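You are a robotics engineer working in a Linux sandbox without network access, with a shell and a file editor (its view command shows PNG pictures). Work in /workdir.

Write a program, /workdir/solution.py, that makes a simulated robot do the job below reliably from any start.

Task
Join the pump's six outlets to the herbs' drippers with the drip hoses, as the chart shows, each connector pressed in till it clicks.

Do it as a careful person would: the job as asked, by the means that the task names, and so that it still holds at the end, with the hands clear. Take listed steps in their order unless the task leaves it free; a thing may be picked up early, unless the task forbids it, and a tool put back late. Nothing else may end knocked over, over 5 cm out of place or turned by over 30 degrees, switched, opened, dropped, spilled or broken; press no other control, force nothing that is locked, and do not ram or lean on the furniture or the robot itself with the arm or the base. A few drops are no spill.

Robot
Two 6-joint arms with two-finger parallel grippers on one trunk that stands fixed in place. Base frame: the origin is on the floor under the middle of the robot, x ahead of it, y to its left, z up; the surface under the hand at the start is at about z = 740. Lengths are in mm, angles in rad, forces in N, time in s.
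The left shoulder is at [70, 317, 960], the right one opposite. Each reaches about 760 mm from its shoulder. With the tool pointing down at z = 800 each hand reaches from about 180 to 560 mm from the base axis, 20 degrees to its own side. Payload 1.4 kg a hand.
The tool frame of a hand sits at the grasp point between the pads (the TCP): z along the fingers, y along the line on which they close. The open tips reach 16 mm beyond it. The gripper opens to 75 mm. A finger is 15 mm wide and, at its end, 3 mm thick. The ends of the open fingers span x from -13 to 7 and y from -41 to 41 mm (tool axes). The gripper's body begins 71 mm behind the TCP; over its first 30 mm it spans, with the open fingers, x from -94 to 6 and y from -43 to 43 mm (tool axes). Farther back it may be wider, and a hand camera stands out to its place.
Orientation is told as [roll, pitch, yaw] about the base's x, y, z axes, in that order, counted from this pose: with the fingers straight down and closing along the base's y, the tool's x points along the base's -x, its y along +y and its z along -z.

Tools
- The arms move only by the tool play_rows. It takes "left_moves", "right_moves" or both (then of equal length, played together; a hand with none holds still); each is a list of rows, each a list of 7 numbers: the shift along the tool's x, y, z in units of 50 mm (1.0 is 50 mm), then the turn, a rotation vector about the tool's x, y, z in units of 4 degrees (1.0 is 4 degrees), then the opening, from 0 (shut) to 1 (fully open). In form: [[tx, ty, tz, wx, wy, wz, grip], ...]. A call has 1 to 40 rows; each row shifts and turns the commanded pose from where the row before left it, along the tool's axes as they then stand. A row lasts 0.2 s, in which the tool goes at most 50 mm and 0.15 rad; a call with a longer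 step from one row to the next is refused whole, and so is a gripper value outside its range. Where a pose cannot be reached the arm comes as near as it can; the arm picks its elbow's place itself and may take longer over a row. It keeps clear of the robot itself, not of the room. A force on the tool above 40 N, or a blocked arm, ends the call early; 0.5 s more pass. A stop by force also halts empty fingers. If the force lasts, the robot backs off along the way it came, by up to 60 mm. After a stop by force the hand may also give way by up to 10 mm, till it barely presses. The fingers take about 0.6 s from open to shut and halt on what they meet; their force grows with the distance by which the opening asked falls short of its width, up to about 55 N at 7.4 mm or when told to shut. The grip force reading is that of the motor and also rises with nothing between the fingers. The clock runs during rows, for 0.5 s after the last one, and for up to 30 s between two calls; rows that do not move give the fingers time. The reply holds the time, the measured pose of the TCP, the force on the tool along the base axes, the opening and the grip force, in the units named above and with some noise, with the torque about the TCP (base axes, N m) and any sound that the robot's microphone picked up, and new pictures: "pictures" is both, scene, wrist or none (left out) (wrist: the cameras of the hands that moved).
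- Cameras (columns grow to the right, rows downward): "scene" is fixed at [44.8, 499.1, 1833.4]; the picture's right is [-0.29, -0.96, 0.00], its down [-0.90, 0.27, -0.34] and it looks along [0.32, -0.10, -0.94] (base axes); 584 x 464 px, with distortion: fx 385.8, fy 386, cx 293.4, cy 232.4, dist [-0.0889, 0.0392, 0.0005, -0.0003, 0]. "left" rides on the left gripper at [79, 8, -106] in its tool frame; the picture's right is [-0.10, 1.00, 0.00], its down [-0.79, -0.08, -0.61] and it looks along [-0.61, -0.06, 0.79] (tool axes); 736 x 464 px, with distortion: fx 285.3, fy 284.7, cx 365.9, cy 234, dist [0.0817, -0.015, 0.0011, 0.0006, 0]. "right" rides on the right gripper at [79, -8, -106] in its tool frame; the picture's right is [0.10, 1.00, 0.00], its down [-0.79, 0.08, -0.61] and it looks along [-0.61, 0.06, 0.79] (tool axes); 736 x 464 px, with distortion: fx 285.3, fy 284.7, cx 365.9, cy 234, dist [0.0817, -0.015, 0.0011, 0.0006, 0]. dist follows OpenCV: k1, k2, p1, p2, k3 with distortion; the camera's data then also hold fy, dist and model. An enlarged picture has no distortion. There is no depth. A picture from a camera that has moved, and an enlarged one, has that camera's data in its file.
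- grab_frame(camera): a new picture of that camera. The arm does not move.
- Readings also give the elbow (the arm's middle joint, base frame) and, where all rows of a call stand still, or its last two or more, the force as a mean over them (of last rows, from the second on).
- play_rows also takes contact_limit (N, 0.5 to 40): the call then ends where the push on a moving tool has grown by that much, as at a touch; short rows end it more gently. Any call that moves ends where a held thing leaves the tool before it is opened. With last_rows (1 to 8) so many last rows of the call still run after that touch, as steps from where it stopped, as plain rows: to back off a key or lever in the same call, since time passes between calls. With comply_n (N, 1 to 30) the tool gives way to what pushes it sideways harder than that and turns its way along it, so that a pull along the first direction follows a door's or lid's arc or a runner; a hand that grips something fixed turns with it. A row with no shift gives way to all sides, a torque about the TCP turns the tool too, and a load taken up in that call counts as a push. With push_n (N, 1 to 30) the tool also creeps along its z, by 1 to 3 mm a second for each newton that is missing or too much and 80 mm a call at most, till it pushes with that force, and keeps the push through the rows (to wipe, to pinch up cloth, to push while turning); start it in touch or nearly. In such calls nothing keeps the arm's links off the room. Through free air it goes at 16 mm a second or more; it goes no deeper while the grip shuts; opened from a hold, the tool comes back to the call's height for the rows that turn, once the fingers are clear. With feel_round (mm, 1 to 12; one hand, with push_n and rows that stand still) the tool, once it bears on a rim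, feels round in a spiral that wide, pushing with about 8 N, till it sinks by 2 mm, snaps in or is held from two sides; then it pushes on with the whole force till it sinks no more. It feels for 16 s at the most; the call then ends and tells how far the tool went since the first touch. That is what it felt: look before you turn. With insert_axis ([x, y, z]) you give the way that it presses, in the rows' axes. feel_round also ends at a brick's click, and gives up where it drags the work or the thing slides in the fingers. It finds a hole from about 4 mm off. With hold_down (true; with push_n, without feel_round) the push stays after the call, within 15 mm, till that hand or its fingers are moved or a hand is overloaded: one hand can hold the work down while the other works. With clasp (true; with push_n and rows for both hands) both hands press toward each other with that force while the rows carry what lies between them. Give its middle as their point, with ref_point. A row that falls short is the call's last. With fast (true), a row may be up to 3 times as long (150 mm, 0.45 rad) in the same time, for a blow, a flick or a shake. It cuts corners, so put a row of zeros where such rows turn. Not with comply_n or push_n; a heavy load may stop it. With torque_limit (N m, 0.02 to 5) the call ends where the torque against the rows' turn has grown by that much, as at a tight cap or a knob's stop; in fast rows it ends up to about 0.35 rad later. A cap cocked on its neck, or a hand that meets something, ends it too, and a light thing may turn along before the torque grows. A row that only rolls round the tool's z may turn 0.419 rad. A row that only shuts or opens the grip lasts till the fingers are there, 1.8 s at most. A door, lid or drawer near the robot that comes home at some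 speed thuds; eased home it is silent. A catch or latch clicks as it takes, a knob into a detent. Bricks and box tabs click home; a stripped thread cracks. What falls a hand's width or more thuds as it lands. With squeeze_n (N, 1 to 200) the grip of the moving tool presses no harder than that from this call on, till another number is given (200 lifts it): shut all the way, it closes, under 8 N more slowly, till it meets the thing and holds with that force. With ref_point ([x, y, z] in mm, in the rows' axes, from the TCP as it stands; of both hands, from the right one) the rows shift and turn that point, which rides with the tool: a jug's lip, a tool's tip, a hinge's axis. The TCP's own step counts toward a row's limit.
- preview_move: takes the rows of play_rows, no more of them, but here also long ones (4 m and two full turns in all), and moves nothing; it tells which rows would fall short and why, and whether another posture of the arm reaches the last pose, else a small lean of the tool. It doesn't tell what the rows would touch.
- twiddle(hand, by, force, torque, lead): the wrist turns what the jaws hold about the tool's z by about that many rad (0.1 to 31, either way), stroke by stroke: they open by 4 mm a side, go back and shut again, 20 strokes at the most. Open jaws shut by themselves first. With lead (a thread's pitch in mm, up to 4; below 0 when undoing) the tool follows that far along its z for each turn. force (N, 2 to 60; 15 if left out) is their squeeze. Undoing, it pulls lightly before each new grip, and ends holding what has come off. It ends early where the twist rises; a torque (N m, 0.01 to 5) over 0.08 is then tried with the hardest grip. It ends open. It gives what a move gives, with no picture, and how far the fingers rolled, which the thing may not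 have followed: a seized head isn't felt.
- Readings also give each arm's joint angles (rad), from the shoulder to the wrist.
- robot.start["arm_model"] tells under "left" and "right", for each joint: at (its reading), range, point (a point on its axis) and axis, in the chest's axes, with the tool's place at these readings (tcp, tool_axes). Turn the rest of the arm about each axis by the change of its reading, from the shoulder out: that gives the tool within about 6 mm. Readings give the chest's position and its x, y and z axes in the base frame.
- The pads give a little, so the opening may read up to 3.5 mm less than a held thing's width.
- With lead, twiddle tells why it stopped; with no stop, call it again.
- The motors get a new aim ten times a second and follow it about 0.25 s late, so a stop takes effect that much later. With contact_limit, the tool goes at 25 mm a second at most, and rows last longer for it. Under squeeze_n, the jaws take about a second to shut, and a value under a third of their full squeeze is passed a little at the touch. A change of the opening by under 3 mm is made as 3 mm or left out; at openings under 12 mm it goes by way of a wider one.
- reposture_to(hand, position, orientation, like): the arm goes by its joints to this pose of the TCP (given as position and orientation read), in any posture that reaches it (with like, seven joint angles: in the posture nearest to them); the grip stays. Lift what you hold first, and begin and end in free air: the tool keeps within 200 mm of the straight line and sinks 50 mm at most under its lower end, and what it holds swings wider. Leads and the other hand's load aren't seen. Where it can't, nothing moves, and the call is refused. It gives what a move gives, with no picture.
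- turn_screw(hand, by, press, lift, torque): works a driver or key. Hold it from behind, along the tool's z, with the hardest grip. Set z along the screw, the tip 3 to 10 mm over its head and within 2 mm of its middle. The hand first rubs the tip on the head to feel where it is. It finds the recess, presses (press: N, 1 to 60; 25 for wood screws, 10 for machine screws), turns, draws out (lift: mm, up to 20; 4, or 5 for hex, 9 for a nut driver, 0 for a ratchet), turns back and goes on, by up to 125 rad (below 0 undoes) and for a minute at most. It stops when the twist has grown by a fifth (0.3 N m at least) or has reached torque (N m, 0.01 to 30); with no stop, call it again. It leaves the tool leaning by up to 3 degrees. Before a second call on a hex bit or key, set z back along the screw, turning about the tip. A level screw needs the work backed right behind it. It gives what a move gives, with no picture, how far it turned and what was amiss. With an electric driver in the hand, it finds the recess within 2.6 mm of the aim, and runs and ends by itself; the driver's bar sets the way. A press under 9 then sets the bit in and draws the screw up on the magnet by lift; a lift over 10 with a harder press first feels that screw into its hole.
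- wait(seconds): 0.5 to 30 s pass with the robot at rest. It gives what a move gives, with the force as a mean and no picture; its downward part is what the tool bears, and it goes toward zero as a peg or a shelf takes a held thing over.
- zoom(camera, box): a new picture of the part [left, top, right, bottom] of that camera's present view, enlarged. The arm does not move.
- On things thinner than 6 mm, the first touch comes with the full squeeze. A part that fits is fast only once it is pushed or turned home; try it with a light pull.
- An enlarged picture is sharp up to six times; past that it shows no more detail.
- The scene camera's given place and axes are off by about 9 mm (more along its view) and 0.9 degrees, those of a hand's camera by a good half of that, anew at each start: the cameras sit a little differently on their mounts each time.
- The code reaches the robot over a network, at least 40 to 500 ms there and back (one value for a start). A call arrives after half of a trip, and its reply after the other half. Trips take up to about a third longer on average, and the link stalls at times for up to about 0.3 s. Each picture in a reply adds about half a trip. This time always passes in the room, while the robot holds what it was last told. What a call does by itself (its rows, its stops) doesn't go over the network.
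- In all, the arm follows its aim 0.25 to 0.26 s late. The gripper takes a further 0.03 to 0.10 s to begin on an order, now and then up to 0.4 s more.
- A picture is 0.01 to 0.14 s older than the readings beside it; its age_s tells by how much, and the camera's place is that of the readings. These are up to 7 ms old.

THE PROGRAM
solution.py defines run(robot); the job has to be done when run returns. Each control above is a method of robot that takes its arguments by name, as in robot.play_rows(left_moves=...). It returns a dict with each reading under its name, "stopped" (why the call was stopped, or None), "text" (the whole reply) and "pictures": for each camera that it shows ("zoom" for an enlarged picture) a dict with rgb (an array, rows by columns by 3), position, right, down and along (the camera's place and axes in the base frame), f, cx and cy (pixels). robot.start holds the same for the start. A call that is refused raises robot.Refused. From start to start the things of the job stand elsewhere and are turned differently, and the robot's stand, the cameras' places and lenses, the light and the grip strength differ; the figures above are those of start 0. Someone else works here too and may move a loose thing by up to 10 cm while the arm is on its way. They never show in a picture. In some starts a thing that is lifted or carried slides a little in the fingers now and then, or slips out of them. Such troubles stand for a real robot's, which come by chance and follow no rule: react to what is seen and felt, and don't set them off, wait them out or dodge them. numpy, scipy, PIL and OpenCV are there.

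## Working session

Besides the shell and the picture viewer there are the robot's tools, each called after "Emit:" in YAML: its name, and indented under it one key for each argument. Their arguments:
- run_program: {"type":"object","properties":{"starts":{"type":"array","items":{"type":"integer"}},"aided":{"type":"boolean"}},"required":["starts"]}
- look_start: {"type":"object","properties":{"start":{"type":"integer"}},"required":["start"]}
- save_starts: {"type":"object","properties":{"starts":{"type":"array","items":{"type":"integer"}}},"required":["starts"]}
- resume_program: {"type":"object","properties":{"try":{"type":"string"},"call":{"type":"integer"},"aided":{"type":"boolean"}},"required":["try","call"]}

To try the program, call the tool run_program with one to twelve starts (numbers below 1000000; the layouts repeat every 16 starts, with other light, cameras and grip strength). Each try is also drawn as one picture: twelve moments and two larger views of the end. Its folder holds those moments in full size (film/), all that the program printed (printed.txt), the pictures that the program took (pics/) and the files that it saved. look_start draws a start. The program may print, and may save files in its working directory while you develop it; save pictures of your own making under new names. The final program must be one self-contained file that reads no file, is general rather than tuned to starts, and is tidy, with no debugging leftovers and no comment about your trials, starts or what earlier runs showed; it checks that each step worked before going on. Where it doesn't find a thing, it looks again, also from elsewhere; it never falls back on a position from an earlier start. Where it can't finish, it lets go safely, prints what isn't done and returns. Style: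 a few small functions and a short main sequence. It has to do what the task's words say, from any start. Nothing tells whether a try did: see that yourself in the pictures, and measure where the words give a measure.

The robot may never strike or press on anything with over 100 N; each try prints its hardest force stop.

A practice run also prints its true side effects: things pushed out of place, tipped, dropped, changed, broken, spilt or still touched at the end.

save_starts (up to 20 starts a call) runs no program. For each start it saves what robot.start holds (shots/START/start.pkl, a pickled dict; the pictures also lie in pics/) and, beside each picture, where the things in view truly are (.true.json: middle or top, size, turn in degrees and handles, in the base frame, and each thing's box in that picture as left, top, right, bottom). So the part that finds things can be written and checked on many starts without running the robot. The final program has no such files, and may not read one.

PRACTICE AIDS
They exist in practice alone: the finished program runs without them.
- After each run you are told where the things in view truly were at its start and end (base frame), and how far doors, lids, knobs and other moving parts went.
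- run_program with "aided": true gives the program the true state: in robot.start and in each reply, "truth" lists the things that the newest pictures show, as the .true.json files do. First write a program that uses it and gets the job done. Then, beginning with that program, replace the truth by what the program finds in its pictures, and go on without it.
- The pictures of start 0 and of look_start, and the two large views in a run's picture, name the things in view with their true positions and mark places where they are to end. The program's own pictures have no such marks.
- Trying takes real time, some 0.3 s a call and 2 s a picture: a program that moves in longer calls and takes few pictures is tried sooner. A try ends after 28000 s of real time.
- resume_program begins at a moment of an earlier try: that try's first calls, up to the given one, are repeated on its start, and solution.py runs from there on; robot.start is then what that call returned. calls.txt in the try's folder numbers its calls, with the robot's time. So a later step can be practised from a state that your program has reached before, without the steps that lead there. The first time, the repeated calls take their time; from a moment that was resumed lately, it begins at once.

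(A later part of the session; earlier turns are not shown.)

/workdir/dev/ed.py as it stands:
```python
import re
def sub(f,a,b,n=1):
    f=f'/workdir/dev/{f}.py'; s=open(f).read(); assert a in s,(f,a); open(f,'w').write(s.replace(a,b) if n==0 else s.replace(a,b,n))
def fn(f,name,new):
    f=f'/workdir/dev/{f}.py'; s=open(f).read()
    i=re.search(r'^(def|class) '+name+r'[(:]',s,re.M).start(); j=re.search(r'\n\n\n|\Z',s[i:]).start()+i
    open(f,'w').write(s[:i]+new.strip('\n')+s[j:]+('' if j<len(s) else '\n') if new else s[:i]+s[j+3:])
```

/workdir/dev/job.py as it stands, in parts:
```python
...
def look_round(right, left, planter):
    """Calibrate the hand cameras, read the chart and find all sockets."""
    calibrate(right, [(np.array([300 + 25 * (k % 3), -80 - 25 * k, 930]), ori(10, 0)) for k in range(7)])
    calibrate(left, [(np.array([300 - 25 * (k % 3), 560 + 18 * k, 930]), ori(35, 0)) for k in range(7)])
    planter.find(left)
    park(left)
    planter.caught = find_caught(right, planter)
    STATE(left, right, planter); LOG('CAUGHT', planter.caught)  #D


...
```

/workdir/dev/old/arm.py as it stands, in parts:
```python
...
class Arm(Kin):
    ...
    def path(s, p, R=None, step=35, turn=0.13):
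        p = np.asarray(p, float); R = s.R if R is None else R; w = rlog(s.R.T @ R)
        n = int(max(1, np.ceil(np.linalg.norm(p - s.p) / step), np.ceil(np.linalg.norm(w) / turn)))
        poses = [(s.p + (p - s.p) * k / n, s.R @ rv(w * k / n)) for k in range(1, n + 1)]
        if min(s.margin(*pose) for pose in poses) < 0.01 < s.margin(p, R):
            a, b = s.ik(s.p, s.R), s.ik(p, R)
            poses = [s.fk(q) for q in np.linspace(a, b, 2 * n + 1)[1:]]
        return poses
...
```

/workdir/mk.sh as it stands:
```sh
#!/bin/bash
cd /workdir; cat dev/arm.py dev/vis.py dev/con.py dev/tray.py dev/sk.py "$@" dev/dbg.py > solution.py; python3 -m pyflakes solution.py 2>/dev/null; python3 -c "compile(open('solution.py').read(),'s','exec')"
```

```bash
cd /workdir; cat dev/vis.py dev/con.py dev/tray.py
```

```text
# ---- Pictures

class View:
    """A picture with its camera's place."""

    def __init__(self, pic, shift=0.0, tint=1.0):
        self.tint = tint
        self.rgb = np.ascontiguousarray(pic['rgb'], dtype=np.float32)
        self.pos = np.array(pic['position'], float) + shift
        self.R = Rot.from_matrix(np.array([pic['right'], pic['down'], pic['along']]).T).as_matrix()
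        self.f = np.array([pic['f'], pic.get('fy', pic['f'])])
        self.c = np.array([pic['cx'], pic['cy']])
        self.dist = np.array(pic.get('dist', np.zeros(5)), float)

    @cached_property
    def orange(self):
        return orangeness(self.rgb, self.tint)

    def scale(self, P):
        """Pixels per mm at P."""
        return self.f[0] / max((P - self.pos) @ self.R[:, 2], 30)

    def project(self, P):
        """Where these points show in the picture."""
        X = (np.asarray(P, float) - self.pos) @ self.R
        xy = np.clip(X[..., :2] / np.maximum(X[..., 2:], 1e-3), -50, 50)
        x, y = xy[..., 0], xy[..., 1]
        k1, k2, p1, p2 = self.dist[:4]
        rr = np.minimum(x * x + y * y, 3.0)
        k = 1 + k1 * rr + k2 * rr * rr + 2 * (p1 * y + p2 * x)
        return np.stack([x * k + p2 * rr, y * k + p1 * rr], -1) * self.f + self.c

    def rays(self, uv):
        """The lines of sight through these pixels."""
        xy = ((np.asarray(uv, float) - self.c) / self.f).reshape(-1, 1, 2)
        xy = cv2.undistortPoints(xy, np.eye(3), self.dist).reshape(-1, 2)
        d = np.c_[xy, np.ones(len(xy))] @ self.R.T
        return d / np.linalg.norm(d, axis=1, keepdims=True)

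    def on_table(self, rays, height):
        """Where these lines of sight come down to this height over the table."""
        return self.pos + rays * (TABLE + height - self.pos[2]) / rays[..., 2:]

    def sample(self, P, image=None, outside=0.0):
        """What the picture, or an image made from it, shows at a grid of points."""
        image, uv = self.rgb if image is None else image, self.project(P).astype(np.float32)
        return cv2.remap(image, uv[..., 0], uv[..., 1], cv2.INTER_LINEAR, borderValue=(outside,) * 3)


def blur(image, sigma):
    return cv2.GaussianBlur(np.float32(image), (0, 0), sigma)


def plane(origin, u, v, us, vs):
    """Grid of points: rows go along u, columns along v."""
    return np.asarray(origin, float) + np.multiply.outer(us, u)[:, None] + np.multiply.outer(vs, v)[None]


# ---- Seeing the connectors

def orangeness(rgb, tint):
    """About 1 on a connector, 0.3 on the table and 0.6 in its shadows. Overexposed red is reckoned from green and blue."""
    r, g, b = cv2.split(blur(rgb, 0.8))
    r += np.clip((r - 245) / 7, 0, 1) * np.clip((242 - g) / 12, 0, 1) * np.maximum(3.1 * g - 2.6 * b - r, 0)
    strength = (r - g) / (tint * np.interp(r, [0, 40, 80, 150, 200, 235, 255], [11, 18, 35, 52, 53, 44, 38]))
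    hue = (r - g) / (np.abs(r - b) + 6)
    return np.float32((np.clip(strength / 3.2, 0, 0.55) + np.clip(1.5 * hue - 0.45, 0, 0.55)) * np.clip(9.2 - 10 * hue, 0, 1))


def silhouette(view, face, axis):
    """Mask of what a connector in this pose covers in the picture."""
    u = unit(np.cross(axis, face - view.pos))
    turn = np.linspace(0, 2 * np.pi, 41)
    ring = np.outer(np.cos(turn), u) + np.outer(np.sin(turn), np.cross(axis, u))
    mask = np.zeros(view.rgb.shape[:2], np.uint8)
    for part in SHAPE:
        uv = view.project(np.vstack([face + s * axis + r * ring for s, r in part]))
        cv2.fillConvexPoly(mask, cv2.convexHull(np.int32(uv * 16)), 1, shift=4)
    return mask


def edges(view, mask, reach):
    """Rays through the orange edges within reach pixels of the mask's outline, which of them border on something dark,
    and how many places were searched."""
    contours = cv2.findContours(mask, cv2.RETR_EXTERNAL, cv2.CHAIN_APPROX_NONE)[0]
    if not contours:
        return np.zeros((0, 3)), np.zeros(0, bool), 1
    uv = max(contours, key=len)[:, 0].astype(float)
    normal = gaussian_filter1d(uv, 1.5, 0, order=1, mode='wrap')[:, ::-1] * [-1, 1]
    normal /= np.linalg.norm(normal, axis=1, keepdims=True) + 1e-9
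    w = int(np.clip(len(uv) / 40, 4, 9))
    uv, normal = uv[::len(uv) // 160 + 1], normal[::len(uv) // 160 + 1]
    t = np.arange(-int(2 * reach) - w, int(2 * reach) + w + 1) / 2
    x, y = np.float32(uv[:, None] + t[:, None] * normal[:, None]).transpose(2, 0, 1)
    level, colour = (cv2.remap(a, x, y, cv2.INTER_LINEAR, borderMode=cv2.BORDER_REPLICATE) for a in (view.orange, view.rgb))
    inner, outer = level[:, :-2 * w], level[:, 2 * w:]
    drop = (np.clip(inner, 0.45, 1.1) - np.clip(outer, 0.45, 1.1)) * (1 - 0.3 * (t[w:-w] / reach) ** 2)
    k, best = np.arange(len(uv)), drop.argmax(1)
    colour = colour[k[:, None], best[:, None] + np.arange(2 * w + 1)]
    inside, outside = colour[:, :2].mean(1), colour[:, -2:].mean(1)
    contrast = inside - outside
    share = np.einsum('ijk,ik->ij', colour - outside[:, None], contrast) / ((contrast ** 2).sum(1, keepdims=True) + 1)
    uv = uv + normal * (t[best] - 0.25 + np.clip(share, 0, 1).sum(1) / 2)[:, None]
    seen = drop[k, best] > 0.13
    return view.rays(uv)[seen], (outside[:, 0] < 0.45 * inside[:, 0])[seen], len(uv)


def clearance(eye, rays, face, axis):
    """By how much each ray passes outside the connector."""
    cos = rays @ axis
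    along = axis - cos[:, None] * rays
    sin = np.linalg.norm(along, axis=1) + 1e-9
    along /= sin[:, None]
    u, v = along @ (eye - face), np.abs(np.cross(rays, along) @ (eye - face))
    angles = np.linspace(0, np.pi, 25)
    reach = np.outer(u, np.cos(angles)) + np.outer(v, np.sin(angles))
    length, girth = np.outer(sin, np.cos(angles)), np.hypot(np.outer(cos, np.cos(angles)), np.sin(angles))
    return np.min([(reach - np.max([s * length + r * girth for s, r in part], 0)).max(1) for part in SHAPE], 0)


def align(view, face, axis, reach):
    """Places within reach mm across the line of sight where the connector matches an orange patch, the best first."""
    mid = face - 11 * axis
    scale = view.scale(mid)
    k = min(1.0, 1.5 / scale)
    level, mask = (cv2.resize(np.float32(image), None, fx=k, fy=k, interpolation=cv2.INTER_AREA)
                   for image in (np.clip(view.orange - 0.55, 0, 0.35), silhouette(view, face, axis)))
    n = int(reach * scale * k) + 1
    score = cv2.matchTemplate(np.pad(level, n), mask - 0.8 * blur(mask, 4 * scale * k), cv2.TM_CCORR)
    score *= 1 - 0.35 * (np.hypot(*np.mgrid[-n:n + 1, -n:n + 1]) / n)
    peaks = sorted(np.argwhere(score == cv2.dilate(score, np.ones((9, 9)))), key=lambda ij: -score[tuple(ij)])[:4]
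    uv = view.project(mid) + (np.array(peaks)[:, ::-1] - n) / k
    return face - mid + view.pos + np.linalg.norm(mid - view.pos) * view.rays(uv)


def fit_connector(view, face, axis, prior, gripped=False):
    """Refine a connector's pose on its outline; also gives the share of the outline that is borne out."""
    def misfit(x):
        return np.r_[clearance(view.pos, rays, x[:3], unit(x[3:])), prior(x[:3], unit(x[3:]))]
    scale = view.scale(face)
    noise = max(0.15, 0.5 / scale)
    for reach in (3, 2, 1, 0.5):
        rays, dark, count = edges(view, silhouette(view, face, axis), max(2.0, reach * scale))
        if gripped:
            along = np.cross(rays, np.cross(axis, rays))
            free = np.abs(along @ (view.pos - face) / (along @ axis) + 12.5) > 13.5
            rays, dark, count = rays[free], dark[free], count / 2
        if len(rays) < 10:
            return face, axis, 0.0
        u = unit(np.cross(axis, face - view.pos))
        turns = np.array([u, np.cross(axis, u)])
        moves = np.block([[np.eye(3), np.zeros((3, 3))], [0.5 * turns, 0.05 * turns]])
        x, sigma = np.r_[face, axis], max(noise, reach / 3)
        for _ in range(5):
            r = misfit(x)
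            d = r[:len(rays)]
            weight = np.ones(len(r))
            weight[:len(rays)] = np.where(dark & (d < -sigma), 0.2, 0.6) / np.hypot(sigma, d)
            J = np.array([misfit(x + 0.02 * move) - r for move in moves]).T / 0.02
            x = x - np.linalg.lstsq(J * weight[:, None], r * weight, rcond=None)[0] @ moves
        face, axis = x[:3], unit(x[3:])
    view.dbg = (rays, dark)  #D
    return face, axis, np.sum(np.exp(-(d / (2.5 * noise)) ** 2)) / count


def find_fingertips(view, p, R, wood):
    """Where the two fingertips seem to be, in the tool frame, and how thick they seem."""
    xs, tips, thickness = np.arange(-16, 28, 0.1), [], []
    for side in (-1, 1):
        ys = side * np.arange(10, 52, 0.1)
        grey = view.sample(plane(p + 16 * R[:, 2], R[:, 0], R[:, 1], xs, ys), wood, np.nan)
        low, high = np.nanpercentile(grey, [2, 75])
        dark = cv2.morphologyEx(np.uint8(grey < low + 0.42 * (high - low)), cv2.MORPH_OPEN, np.ones((5, 5)))
        _, label, stats, _ = cv2.connectedComponentsWithStats(dark)
        i, j = np.nonzero(label == 1 + stats[1:, 4].argmax())
        tips.append([xs[i.max()], ys[j[i == i.max() - 15]].mean(), 16])
        thickness.append(np.sum(i == i.max() - 15) / 10)
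    return np.array(tips), np.array(thickness)


def lying(face, axis):
    """Prior for fitting a connector that lies on the table."""
    return [(face[2] - TABLE - 7) / 10, axis[2] / 0.04]


def near(face, axis, mm, rad):
    """Prior for fitting a connector whose pose is roughly known."""
    return lambda f, a: np.r_[(f - face) / mm, (a - axis) / rad]


def hose_behind(view, face, axis):
    """From 0 to 1: how clearly something dark leaves the connector's rear."""
    red = view.sample(plane(face, -axis, np.cross(axis, UP), (37, 40, 43), np.arange(-8, 9)))[..., 0] + 5
    return 1 - np.mean(red.min(1) / red.max(1))


def fit_patch(view, P, halvings):
    """Poses and scores of the connectors that may make up an orange patch; one that fits badly is halved."""
    if len(P) < 40:
        return []
    mid, found = P.mean(0), []
    spread, axes = np.linalg.eigh(np.cov(P.T))
    if 6 ** 2 < spread[2] < 22 ** 2 and 2.5 ** 2 < spread[1] < 11 ** 2:
        fits = [fit_connector(view, mid + 11 * a, a, lying) for a in (axes[:, 2], -axes[:, 2])]
        found.append(max(fits, key=lambda fit: fit[2] + 0.4 * hose_behind(view, *fit[:2])))
    if halvings and 6 ** 2 < spread[2] < 30 ** 2 and 4.5 ** 2 < spread[1] < 16 ** 2 and not any(fit[2] > 0.8 for fit in found):
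        for yaw in range(0, 360, 30):
            found += fit_patch(view, P[(P - mid) @ toward(yaw) > 0], halvings - 1)
    return found


def find_lying(view, where):
    """Connectors that lie on this part of the table, as (front face, axis)."""
    fits, found = [], []
    label = cv2.connectedComponents(np.uint8(view.orange > 0.72))[1]
    for k in np.nonzero(np.bincount(label.ravel())[1:] > 40)[0] + 1:
        rays = view.rays(np.argwhere(label == k)[:, ::-1])
        if rays[:, 2].max() < -0.3 and where(view.on_table(rays, 7).mean(0)):
            fits += fit_patch(view, view.on_table(rays, 7), 1)
    for face, axis, score in sorted(fits, key=lambda fit: -fit[2]):
        is_new = all(np.linalg.norm(face - f - 12 * (axis - a)) > 11 for f, a in found)
        if is_new and score + 0.35 * hose_behind(view, face, axis) > 0.78:
            found.append((face, axis))
    return found


def runs_under(view, face, axis, corner, R):
    """Whether the hose of this connector, followed along the table, meets the chart that stands left of the corner."""
    P, way = view.on_table(face - 32 * axis - view.pos, 4), heading(-axis)
    for _ in range(26):
        ways = way + np.arange(-40, 41, 5)
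        steps = P + 5 * np.array([toward(w) for w in ways])
        k = gaussian_filter1d(view.sample(steps[None])[0, :, 0], 2).argmin()
        P, way = steps[k], (way + ways[k]) / 2
        back, left, _ = (P - corner) @ R
        if abs(back + 3) < 3:
            LOG('passes the corner at', left)  #D
            return left > -9
    return False


def litter(view, P, radius, own=None):
    """The share of the table round P that is hidden or covered, other than by the given connector."""
    red = view.rgb[..., 0]
    covered = np.float32((red < 0.36 * np.percentile(red[::8, ::8], 75)) | (view.orange > 0.8))
    if own:
        covered *= 1 - cv2.dilate(silhouette(view, *own), np.ones((int(4 * view.scale(P)) | 1,) * 2))
    span = np.linspace(-radius, radius, 41)
    disc = np.hypot(*np.meshgrid(span, span)) < radius
    return view.sample(plane(P - 4 * UP, *np.eye(3)[:2], span, span), covered, 1)[disc].mean()


def litter_at_pin(view, face, axis):
    return litter(view, face + 16 * axis, 13, (face, axis))


def has_changed(before, view, face, axis):
    """Whether this connector shows in only one of two pictures from one place."""
    return np.mean(np.abs(before.orange - view.orange)[silhouette(view, face, axis) > 0] > 0.3) > 0.45


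# ---- Seeing the planter and the chart

def find_pump(view):
    """Rough pose of the planter from the row of six dark outlets."""
    xs, ys = np.arange(140, 520), np.arange(40, 620)
    grey = blur(np.log(view.sample(plane((0, 0, TABLE + 56), *np.eye(3)[:2], xs, ys)).max(2) + 10), 1.5)
    r = np.hypot(*np.mgrid[-15:16, -15:16])
    spot = cv2.erode(grey, np.uint8(np.abs(r - 14) < 0.6)) - cv2.dilate(grey, np.uint8(r < 5))
    spot = cv2.dilate(np.clip(spot, 0, 0.4) + 0.05 * spot, np.ones((3, 3)))
    best = -np.inf, None, None
    for yaw in np.radians(np.arange(-30, 31, 1.5)):
        for size in np.arange(0.88, 1.13, 0.03):
            steps = np.int32(np.round(size * SOCKETS[:6] @ rv(yaw * UP).T))
            score = sum(np.roll(spot, -step[:2], (0, 1)) for step in steps) / 6
            i, j = np.unravel_index(score.argmax(), score.shape)
            if score[i, j] > best[0]:
                best = score[i, j], view.pos + ([xs[i], ys[j], TABLE + 56] - view.pos) / size, rv(yaw * UP)
    return best[1:]


def top_patch(view, P, R, n, step, hidden=None):
    """The plane through P as seen from above, n steps to each side, and which of it shows."""
    span = np.arange(-n, n + 1) * step
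    grid = plane(P, R[:, 0], R[:, 1], span, span)
    hidden = np.zeros(view.rgb.shape[:2]) if hidden is None else hidden
    return np.log(view.sample(grid) + 12), 1 - view.sample(grid, np.float32(hidden), 1)


def correlate(patch, seen, model, disc):
    """Correlation of the model with the patch at each place, over what shows of both."""
    def total(a, b):
        return cv2.matchTemplate(np.float32(seen * a), np.float32(disc * b), cv2.TM_CCORR).astype(float)
    count, joint, own, other = total(1, 1) + 1e-3, 0, 0, 0
    for a, b in zip(cv2.split(patch - patch.mean()), cv2.split(model - model.mean())):
        sa, sb = total(a, 1), total(1, b)
        joint += total(a, b) - sa * sb / count
        own += total(a * a, 1) - sa * sa / count
        other += total(1, b * b) - sb * sb / count
    return joint / np.sqrt(np.maximum((own + 1e-3 * count) * other, 1e-3)) * np.minimum(1, 1.6 * count / disc.sum())


def summit(score):
    """Place of the map's peak, counted from its middle, and its height."""
    def peak(a):
        return np.clip((a[0] - a[2]) / min(2 * (a[0] + a[2] - 2 * a[1]), -1e-9), -1, 1) - len(score) // 2
    i, j = np.add(np.unravel_index(score[1:-1, 1:-1].argmax(), np.subtract(score.shape, 2)), 1)
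    return np.array([i + peak(score[i - 1:i + 2, j]), j + peak(score[i, j - 1:j + 2]), 0]), score[i, j]


def socket_scores(view, P, R, reach, hidden=None):
    """Map of how well a socket's mouth matches at the places round P, and the map's step."""
    pixel = 1 / view.scale(P)
    step = max(0.12, pixel / 3, reach / 100)
    n = int(6.5 / step)
    patch, seen = top_patch(view, P, R, n + int(reach / step) + 1, step, hidden)
    r = np.hypot(*np.mgrid[-n:n + 1, -n:n + 1]) * step
    models = [blur(np.where(r < 2.9, 0, np.where(r < 3.65, 1, surround)), 0.9 * pixel / step) for surround in (0.15, 0.85)]
    return np.max([correlate(patch.mean(2), seen, model, r < 6.5) for model in models], 0), step


def find_socket(view, P, R, reach, hidden=None):
    """Middle of the socket's mouth near P, and how well it matches."""
    score, step = socket_scores(view, P, R, reach, hidden)
    place, score = summit(score)
    return P + step * R @ place, score


def best_shift(view, places, R):
    """The shift of the whole planter at which most of its mouths show."""
    shifts = np.mgrid[-15:16, -15:16, -15:16].reshape(3, -1).T
    votes = 0
    for P in places:
        score, step = socket_scores(view, P, R, 30)
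        score = np.pad(cv2.dilate(np.clip(score - 0.4, 0, 1) ** 2, np.ones((int(2 / step) | 1,) * 2)), 1)
        sight = R.T @ (P - view.pos)
        seeming = (sight + shifts) * sight[2] / (sight[2] + shifts[:, 2:]) - sight
        i, j, _ = np.clip(np.int32(seeming / step + len(score) / 2), 0, len(score) - 1).T
        votes = votes + score[i, j]
    return R @ shifts[votes.argmax()]


def fit_planter(view, p, R):
    """Refine the planter's pose on the mouths in view; also gives the sockets that agree."""
    def places(x):
        return p + x[:3] + SOCKETS @ (rv(x[3:] / 200) @ R).T

    def miss(x):
        return np.cross(places(x) - view.pos, rays)[seen]
    x = np.r_[best_shift(view, places(np.zeros(6)), R), 0, 0, 0]
    for reach in (4, 2):
        marks = [find_socket(view, P, rv(x[3:] / 200) @ R, reach) for P in places(x)]
        seen = np.nonzero([score > 0.55 for _, score in marks])[0]
        rays = np.array([unit(P - view.pos) for P, _ in marks])
        for scale in (1, 0.3):
            x = least_squares(lambda x: np.r_[miss(x).ravel(), x[:3] / 100, x[3:] / 30], x, loss='cauchy', f_scale=scale).x
    view.dbg = marks, seen, np.linalg.norm(miss(x), axis=1)  #D
    return p + x[:3], rv(x[3:] / 200) @ R, seen[np.linalg.norm(miss(x), axis=1) < 1]


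def legend_dots(view, p, R):
    """Colours of the dots beside the numbers 1 to 6 in the chart's legend, and how clearly they show."""
    slope = R @ [np.sin(0.61), 0, np.cos(0.61)]
    chart = view.sample(plane(p + R @ [168, 0, -56], slope, R[:, 1], np.arange(110, -30, -1), np.arange(340, -300, -1)))
    ring = np.float32(np.abs(np.hypot(*np.mgrid[-15:16, -15:16]) - 14) < 1)
    paper, tinge = (cv2.filter2D(image, -1, ring / ring.sum()) for image in (chart.min(2), np.ptp(chart, axis=2)))
    chart = blur(chart, 3)
    dot = np.sqrt(np.maximum((blur(np.ptp(chart, axis=2), 3) - tinge) * paper, 0)) / 255
    best, layout = (-1, None), np.array([(i, j, 0) for i in (-15.5, 15.5) for j in (-128, 0, 128)])
    for turn, size in product(np.radians(np.arange(-9, 10, 1.5)), np.arange(0.88, 1.13, 0.03)):
        steps = np.int32(np.round(size * layout @ rv(turn * UP)))[:, :2]
        score = np.sort([np.roll(dot, -step, (0, 1)) for step in steps], 0)[1:3].mean(0)[40:-40, 160:-160]
        if score.max() > best[0]:
            best = score.max(), chart[tuple((steps + np.unravel_index(score.argmax(), score.shape) + [40, 160]).T)]
            view.dbg = chart, steps + np.unravel_index(score.argmax(), score.shape) + [40, 160]  #D
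    return best


def dripper_colours(view, p, R):
    rim = 6.3 * np.array([toward(a) for a in range(0, 360, 15)])
    return np.median(view.sample(p + (SOCKETS[6:, None] + rim) @ R.T), 1)


def read_chart(view, p, R, drippers):
    """Pairs (outlet, dripper) from the left pot to the right one; none where the chart is not clear."""
    def hue(rgb): return (rgb - rgb.mean(1, keepdims=True)) / (rgb.max(1, keepdims=True) + 10)
    score, dots = legend_dots(view, p, R)
    unlike = np.linalg.norm(hue(drippers)[:, None] - hue(dots), axis=2)
    pots, outlets = linear_sum_assignment(unlike)
    LOG('chart', score, unlike[pots, outlets], outlets)  #D
    return list(zip(outlets, pots + 6)) if score > 0.12 and unlike[pots, outlets].max() < 0.25 else []


def chart_corner(view, P, R, reach):
    """Where near P the chart's right front corner stands on the table; None if it does not show."""
    span = np.arange(-reach - 20, reach + 21)
    rgb = view.sample(plane(P, R[:, 0], R[:, 1], span, span), outside=128) + 1
    tinge, lit = (rgb[..., 0] - rgb[..., 2]) / np.sqrt(rgb[..., 0]), rgb[..., 0] > 0.14 * np.percentile(rgb[..., 0], 75)
    grey = np.float32(lit * np.clip(4 - 5 * tinge / max(np.median(tinge[:reach, :reach]), 1), 0, 1))
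    corner = np.full((41, 41), -1 / 800, np.float32)
    corner[:10], corner[10:20, 20:], corner[20:, 20:] = 0, -1 / 300, 1 / 441
    place, score = summit(cv2.matchTemplate(grey, corner, cv2.TM_CCORR))
    LOG('corner', P, place, score); RING(view, P + R @ place, UP)  #D
    return P + R @ place if score > 0.6 else None
```

```bash
cd /workdir; python3 - <<'E'
import sys; sys.path.insert(0,'dev')
from ed import *
sub('job','560 + 18 * k','560 + 14 * k')
E
grep -n "560 +" dev/job.py; ./mk.sh dev/job.py; cat dev/dbg.py | head -70
```

```text
497:    calibrate(left, [(np.array([300 - 25 * (k % 3), 560 + 14 * k, 930]), ori(35, 0)) for k in range(7)])


# ---- development hooks
import time as _time
np.set_printoptions(precision=2, suppress=True, linewidth=200)
SCENE = []
_N = [0, None, None]
_LOG = open('log.txt', 'w')
def LOG(*a): print(f'[{_N[0]}]', *a, file=_LOG, flush=True)
def DRAW(v, face, axis, o=None):
    if _N[1] is not v: _N[1], _N[2] = v, np.uint8(v.rgb).copy()
    im = _N[2]; u = unit(np.cross(axis, face - v.pos)); w = np.cross(axis, u); A = np.linspace(0, 2 * np.pi, 30)
    for part in SHAPE:
        for a, r in part[[0, -1]]: cv2.polylines(im, [np.int32(v.project(face + a * axis + r * (np.outer(np.cos(A), u) + np.outer(np.sin(A), w))) * 16)], True, (0, 255, 0), 1, cv2.LINE_AA, 4)
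        for sg in (1, -1): cv2.polylines(im, [np.int32(v.project([face + a * axis + sg * r * u for a, r in part]) * 16)], False, (0, 255, 0), 1, cv2.LINE_AA, 4)
    if o is not None:
        for p, d in zip(v.project(v.pos + o[0]), o[1]): cv2.circle(im, tuple(map(int, p.round())), 1, (0, 128, 255) if d else (255, 255, 255), -1)
    cv2.imwrite(f'd{_N[0]:04d}.jpg', im[:, :, ::-1])
def RING(v, P, up, r=3.3, col=(0, 255, 255)):
    if _N[1] is not v: _N[1], _N[2] = v, np.uint8(v.rgb).copy()
    u = unit(np.cross(up, P - v.pos)); w = np.cross(up, u); A = np.linspace(0, 2 * np.pi, 30)
    cv2.polylines(_N[2], [np.int32(v.project(P + r * (np.outer(np.cos(A), u) + np.outer(np.sin(A), w))) * 16)], True, col, 1, cv2.LINE_AA, 4)
    cv2.imwrite(f'd{_N[0]:04d}.jpg', _N[2][:, :, ::-1])
def szoom(robot, P, half=60):
    if not SCENE: SCENE.append(robot.start['pictures'].get('scene') or robot.grab_frame(camera='scene')['pictures']['scene'])
    c = View(SCENE[0]); u, v = c.project(P); h = half * c.f[0] / np.linalg.norm(P - c.pos)
    try: return robot.zoom(camera='scene', box=[int(max(0, u - h * 1.25)), int(max(0, v - h)), int(min(584, u + h * 1.25)), int(min(464, v + h))])
    except robot.Refused as e: print('szoom', e)
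def SCN(robot): szoom(robot, np.array([370, 180, 850]), 260)
def WHAT():
    import sys
    return sys.exc_info()[1]
def WHERE():
    import traceback, sys
    return '>'.join(f.name for f in traceback.extract_tb(sys.exc_info()[2])[1:])
def STATE(left, right, planter):
    import pickle
    pickle.dump(dict(left=(left.offset, left.tint), right=(right.offset, right.tint), planter=planter.__dict__), open('state.pkl', 'wb'))
class Spy:
    def __init__(s, robot): s._r = robot; s.start = robot.start; s.Refused = robot.Refused; s.arms = {}
    def __getattr__(s, name):
        def call(**kw):
            r = getattr(s._r, name)(**kw); _N[0] += 1
            if name == 'play_rows':
                for n in ('left', 'right'):
                    if n + '_moves' in kw and n in s.arms:
                        a = s.arms[n]; a.read(r)
                        extra = [l for l in r['text'].split('\n') if not l.startswith(('left_', 'right_', 'chest', 'time', 'left joints', 'right joints', 'head pan', 'stops so far')) and l != r['stopped']]
                        LOG(n[0].upper(), 't', r['time'], len(kw[n + '_moves']), 'cmd', a.p.round(1), 'err', (a.pm - a.p).round(1), np.degrees(rlog(a.Rm @ a.R.T)).round(1), 'F', a.force, 'w', a.width, (r['stopped'] or '')[:150], extra or '')
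            elif r.get('truth'):
                tt = [(t['centre'], t.get('tilt', 0)) for t in r['truth'] if t['centre'][2] > 755 and 'connector' in t['name']]
                if tt: LOG('   truth', tt)
            return r
        return call
_init = Arm.__init__
def _init2(s, robot, name): _init(s, robot, name); robot.arms[name] = s
Arm.__init__ = _init2
_run = run
def run(robot):
    np.random.seed(1)
    try: _run(Spy(robot))
    except Exception:
        import traceback; LOG(traceback.format_exc()); print(traceback.format_exc().split("\n")[-2][-100:])
```

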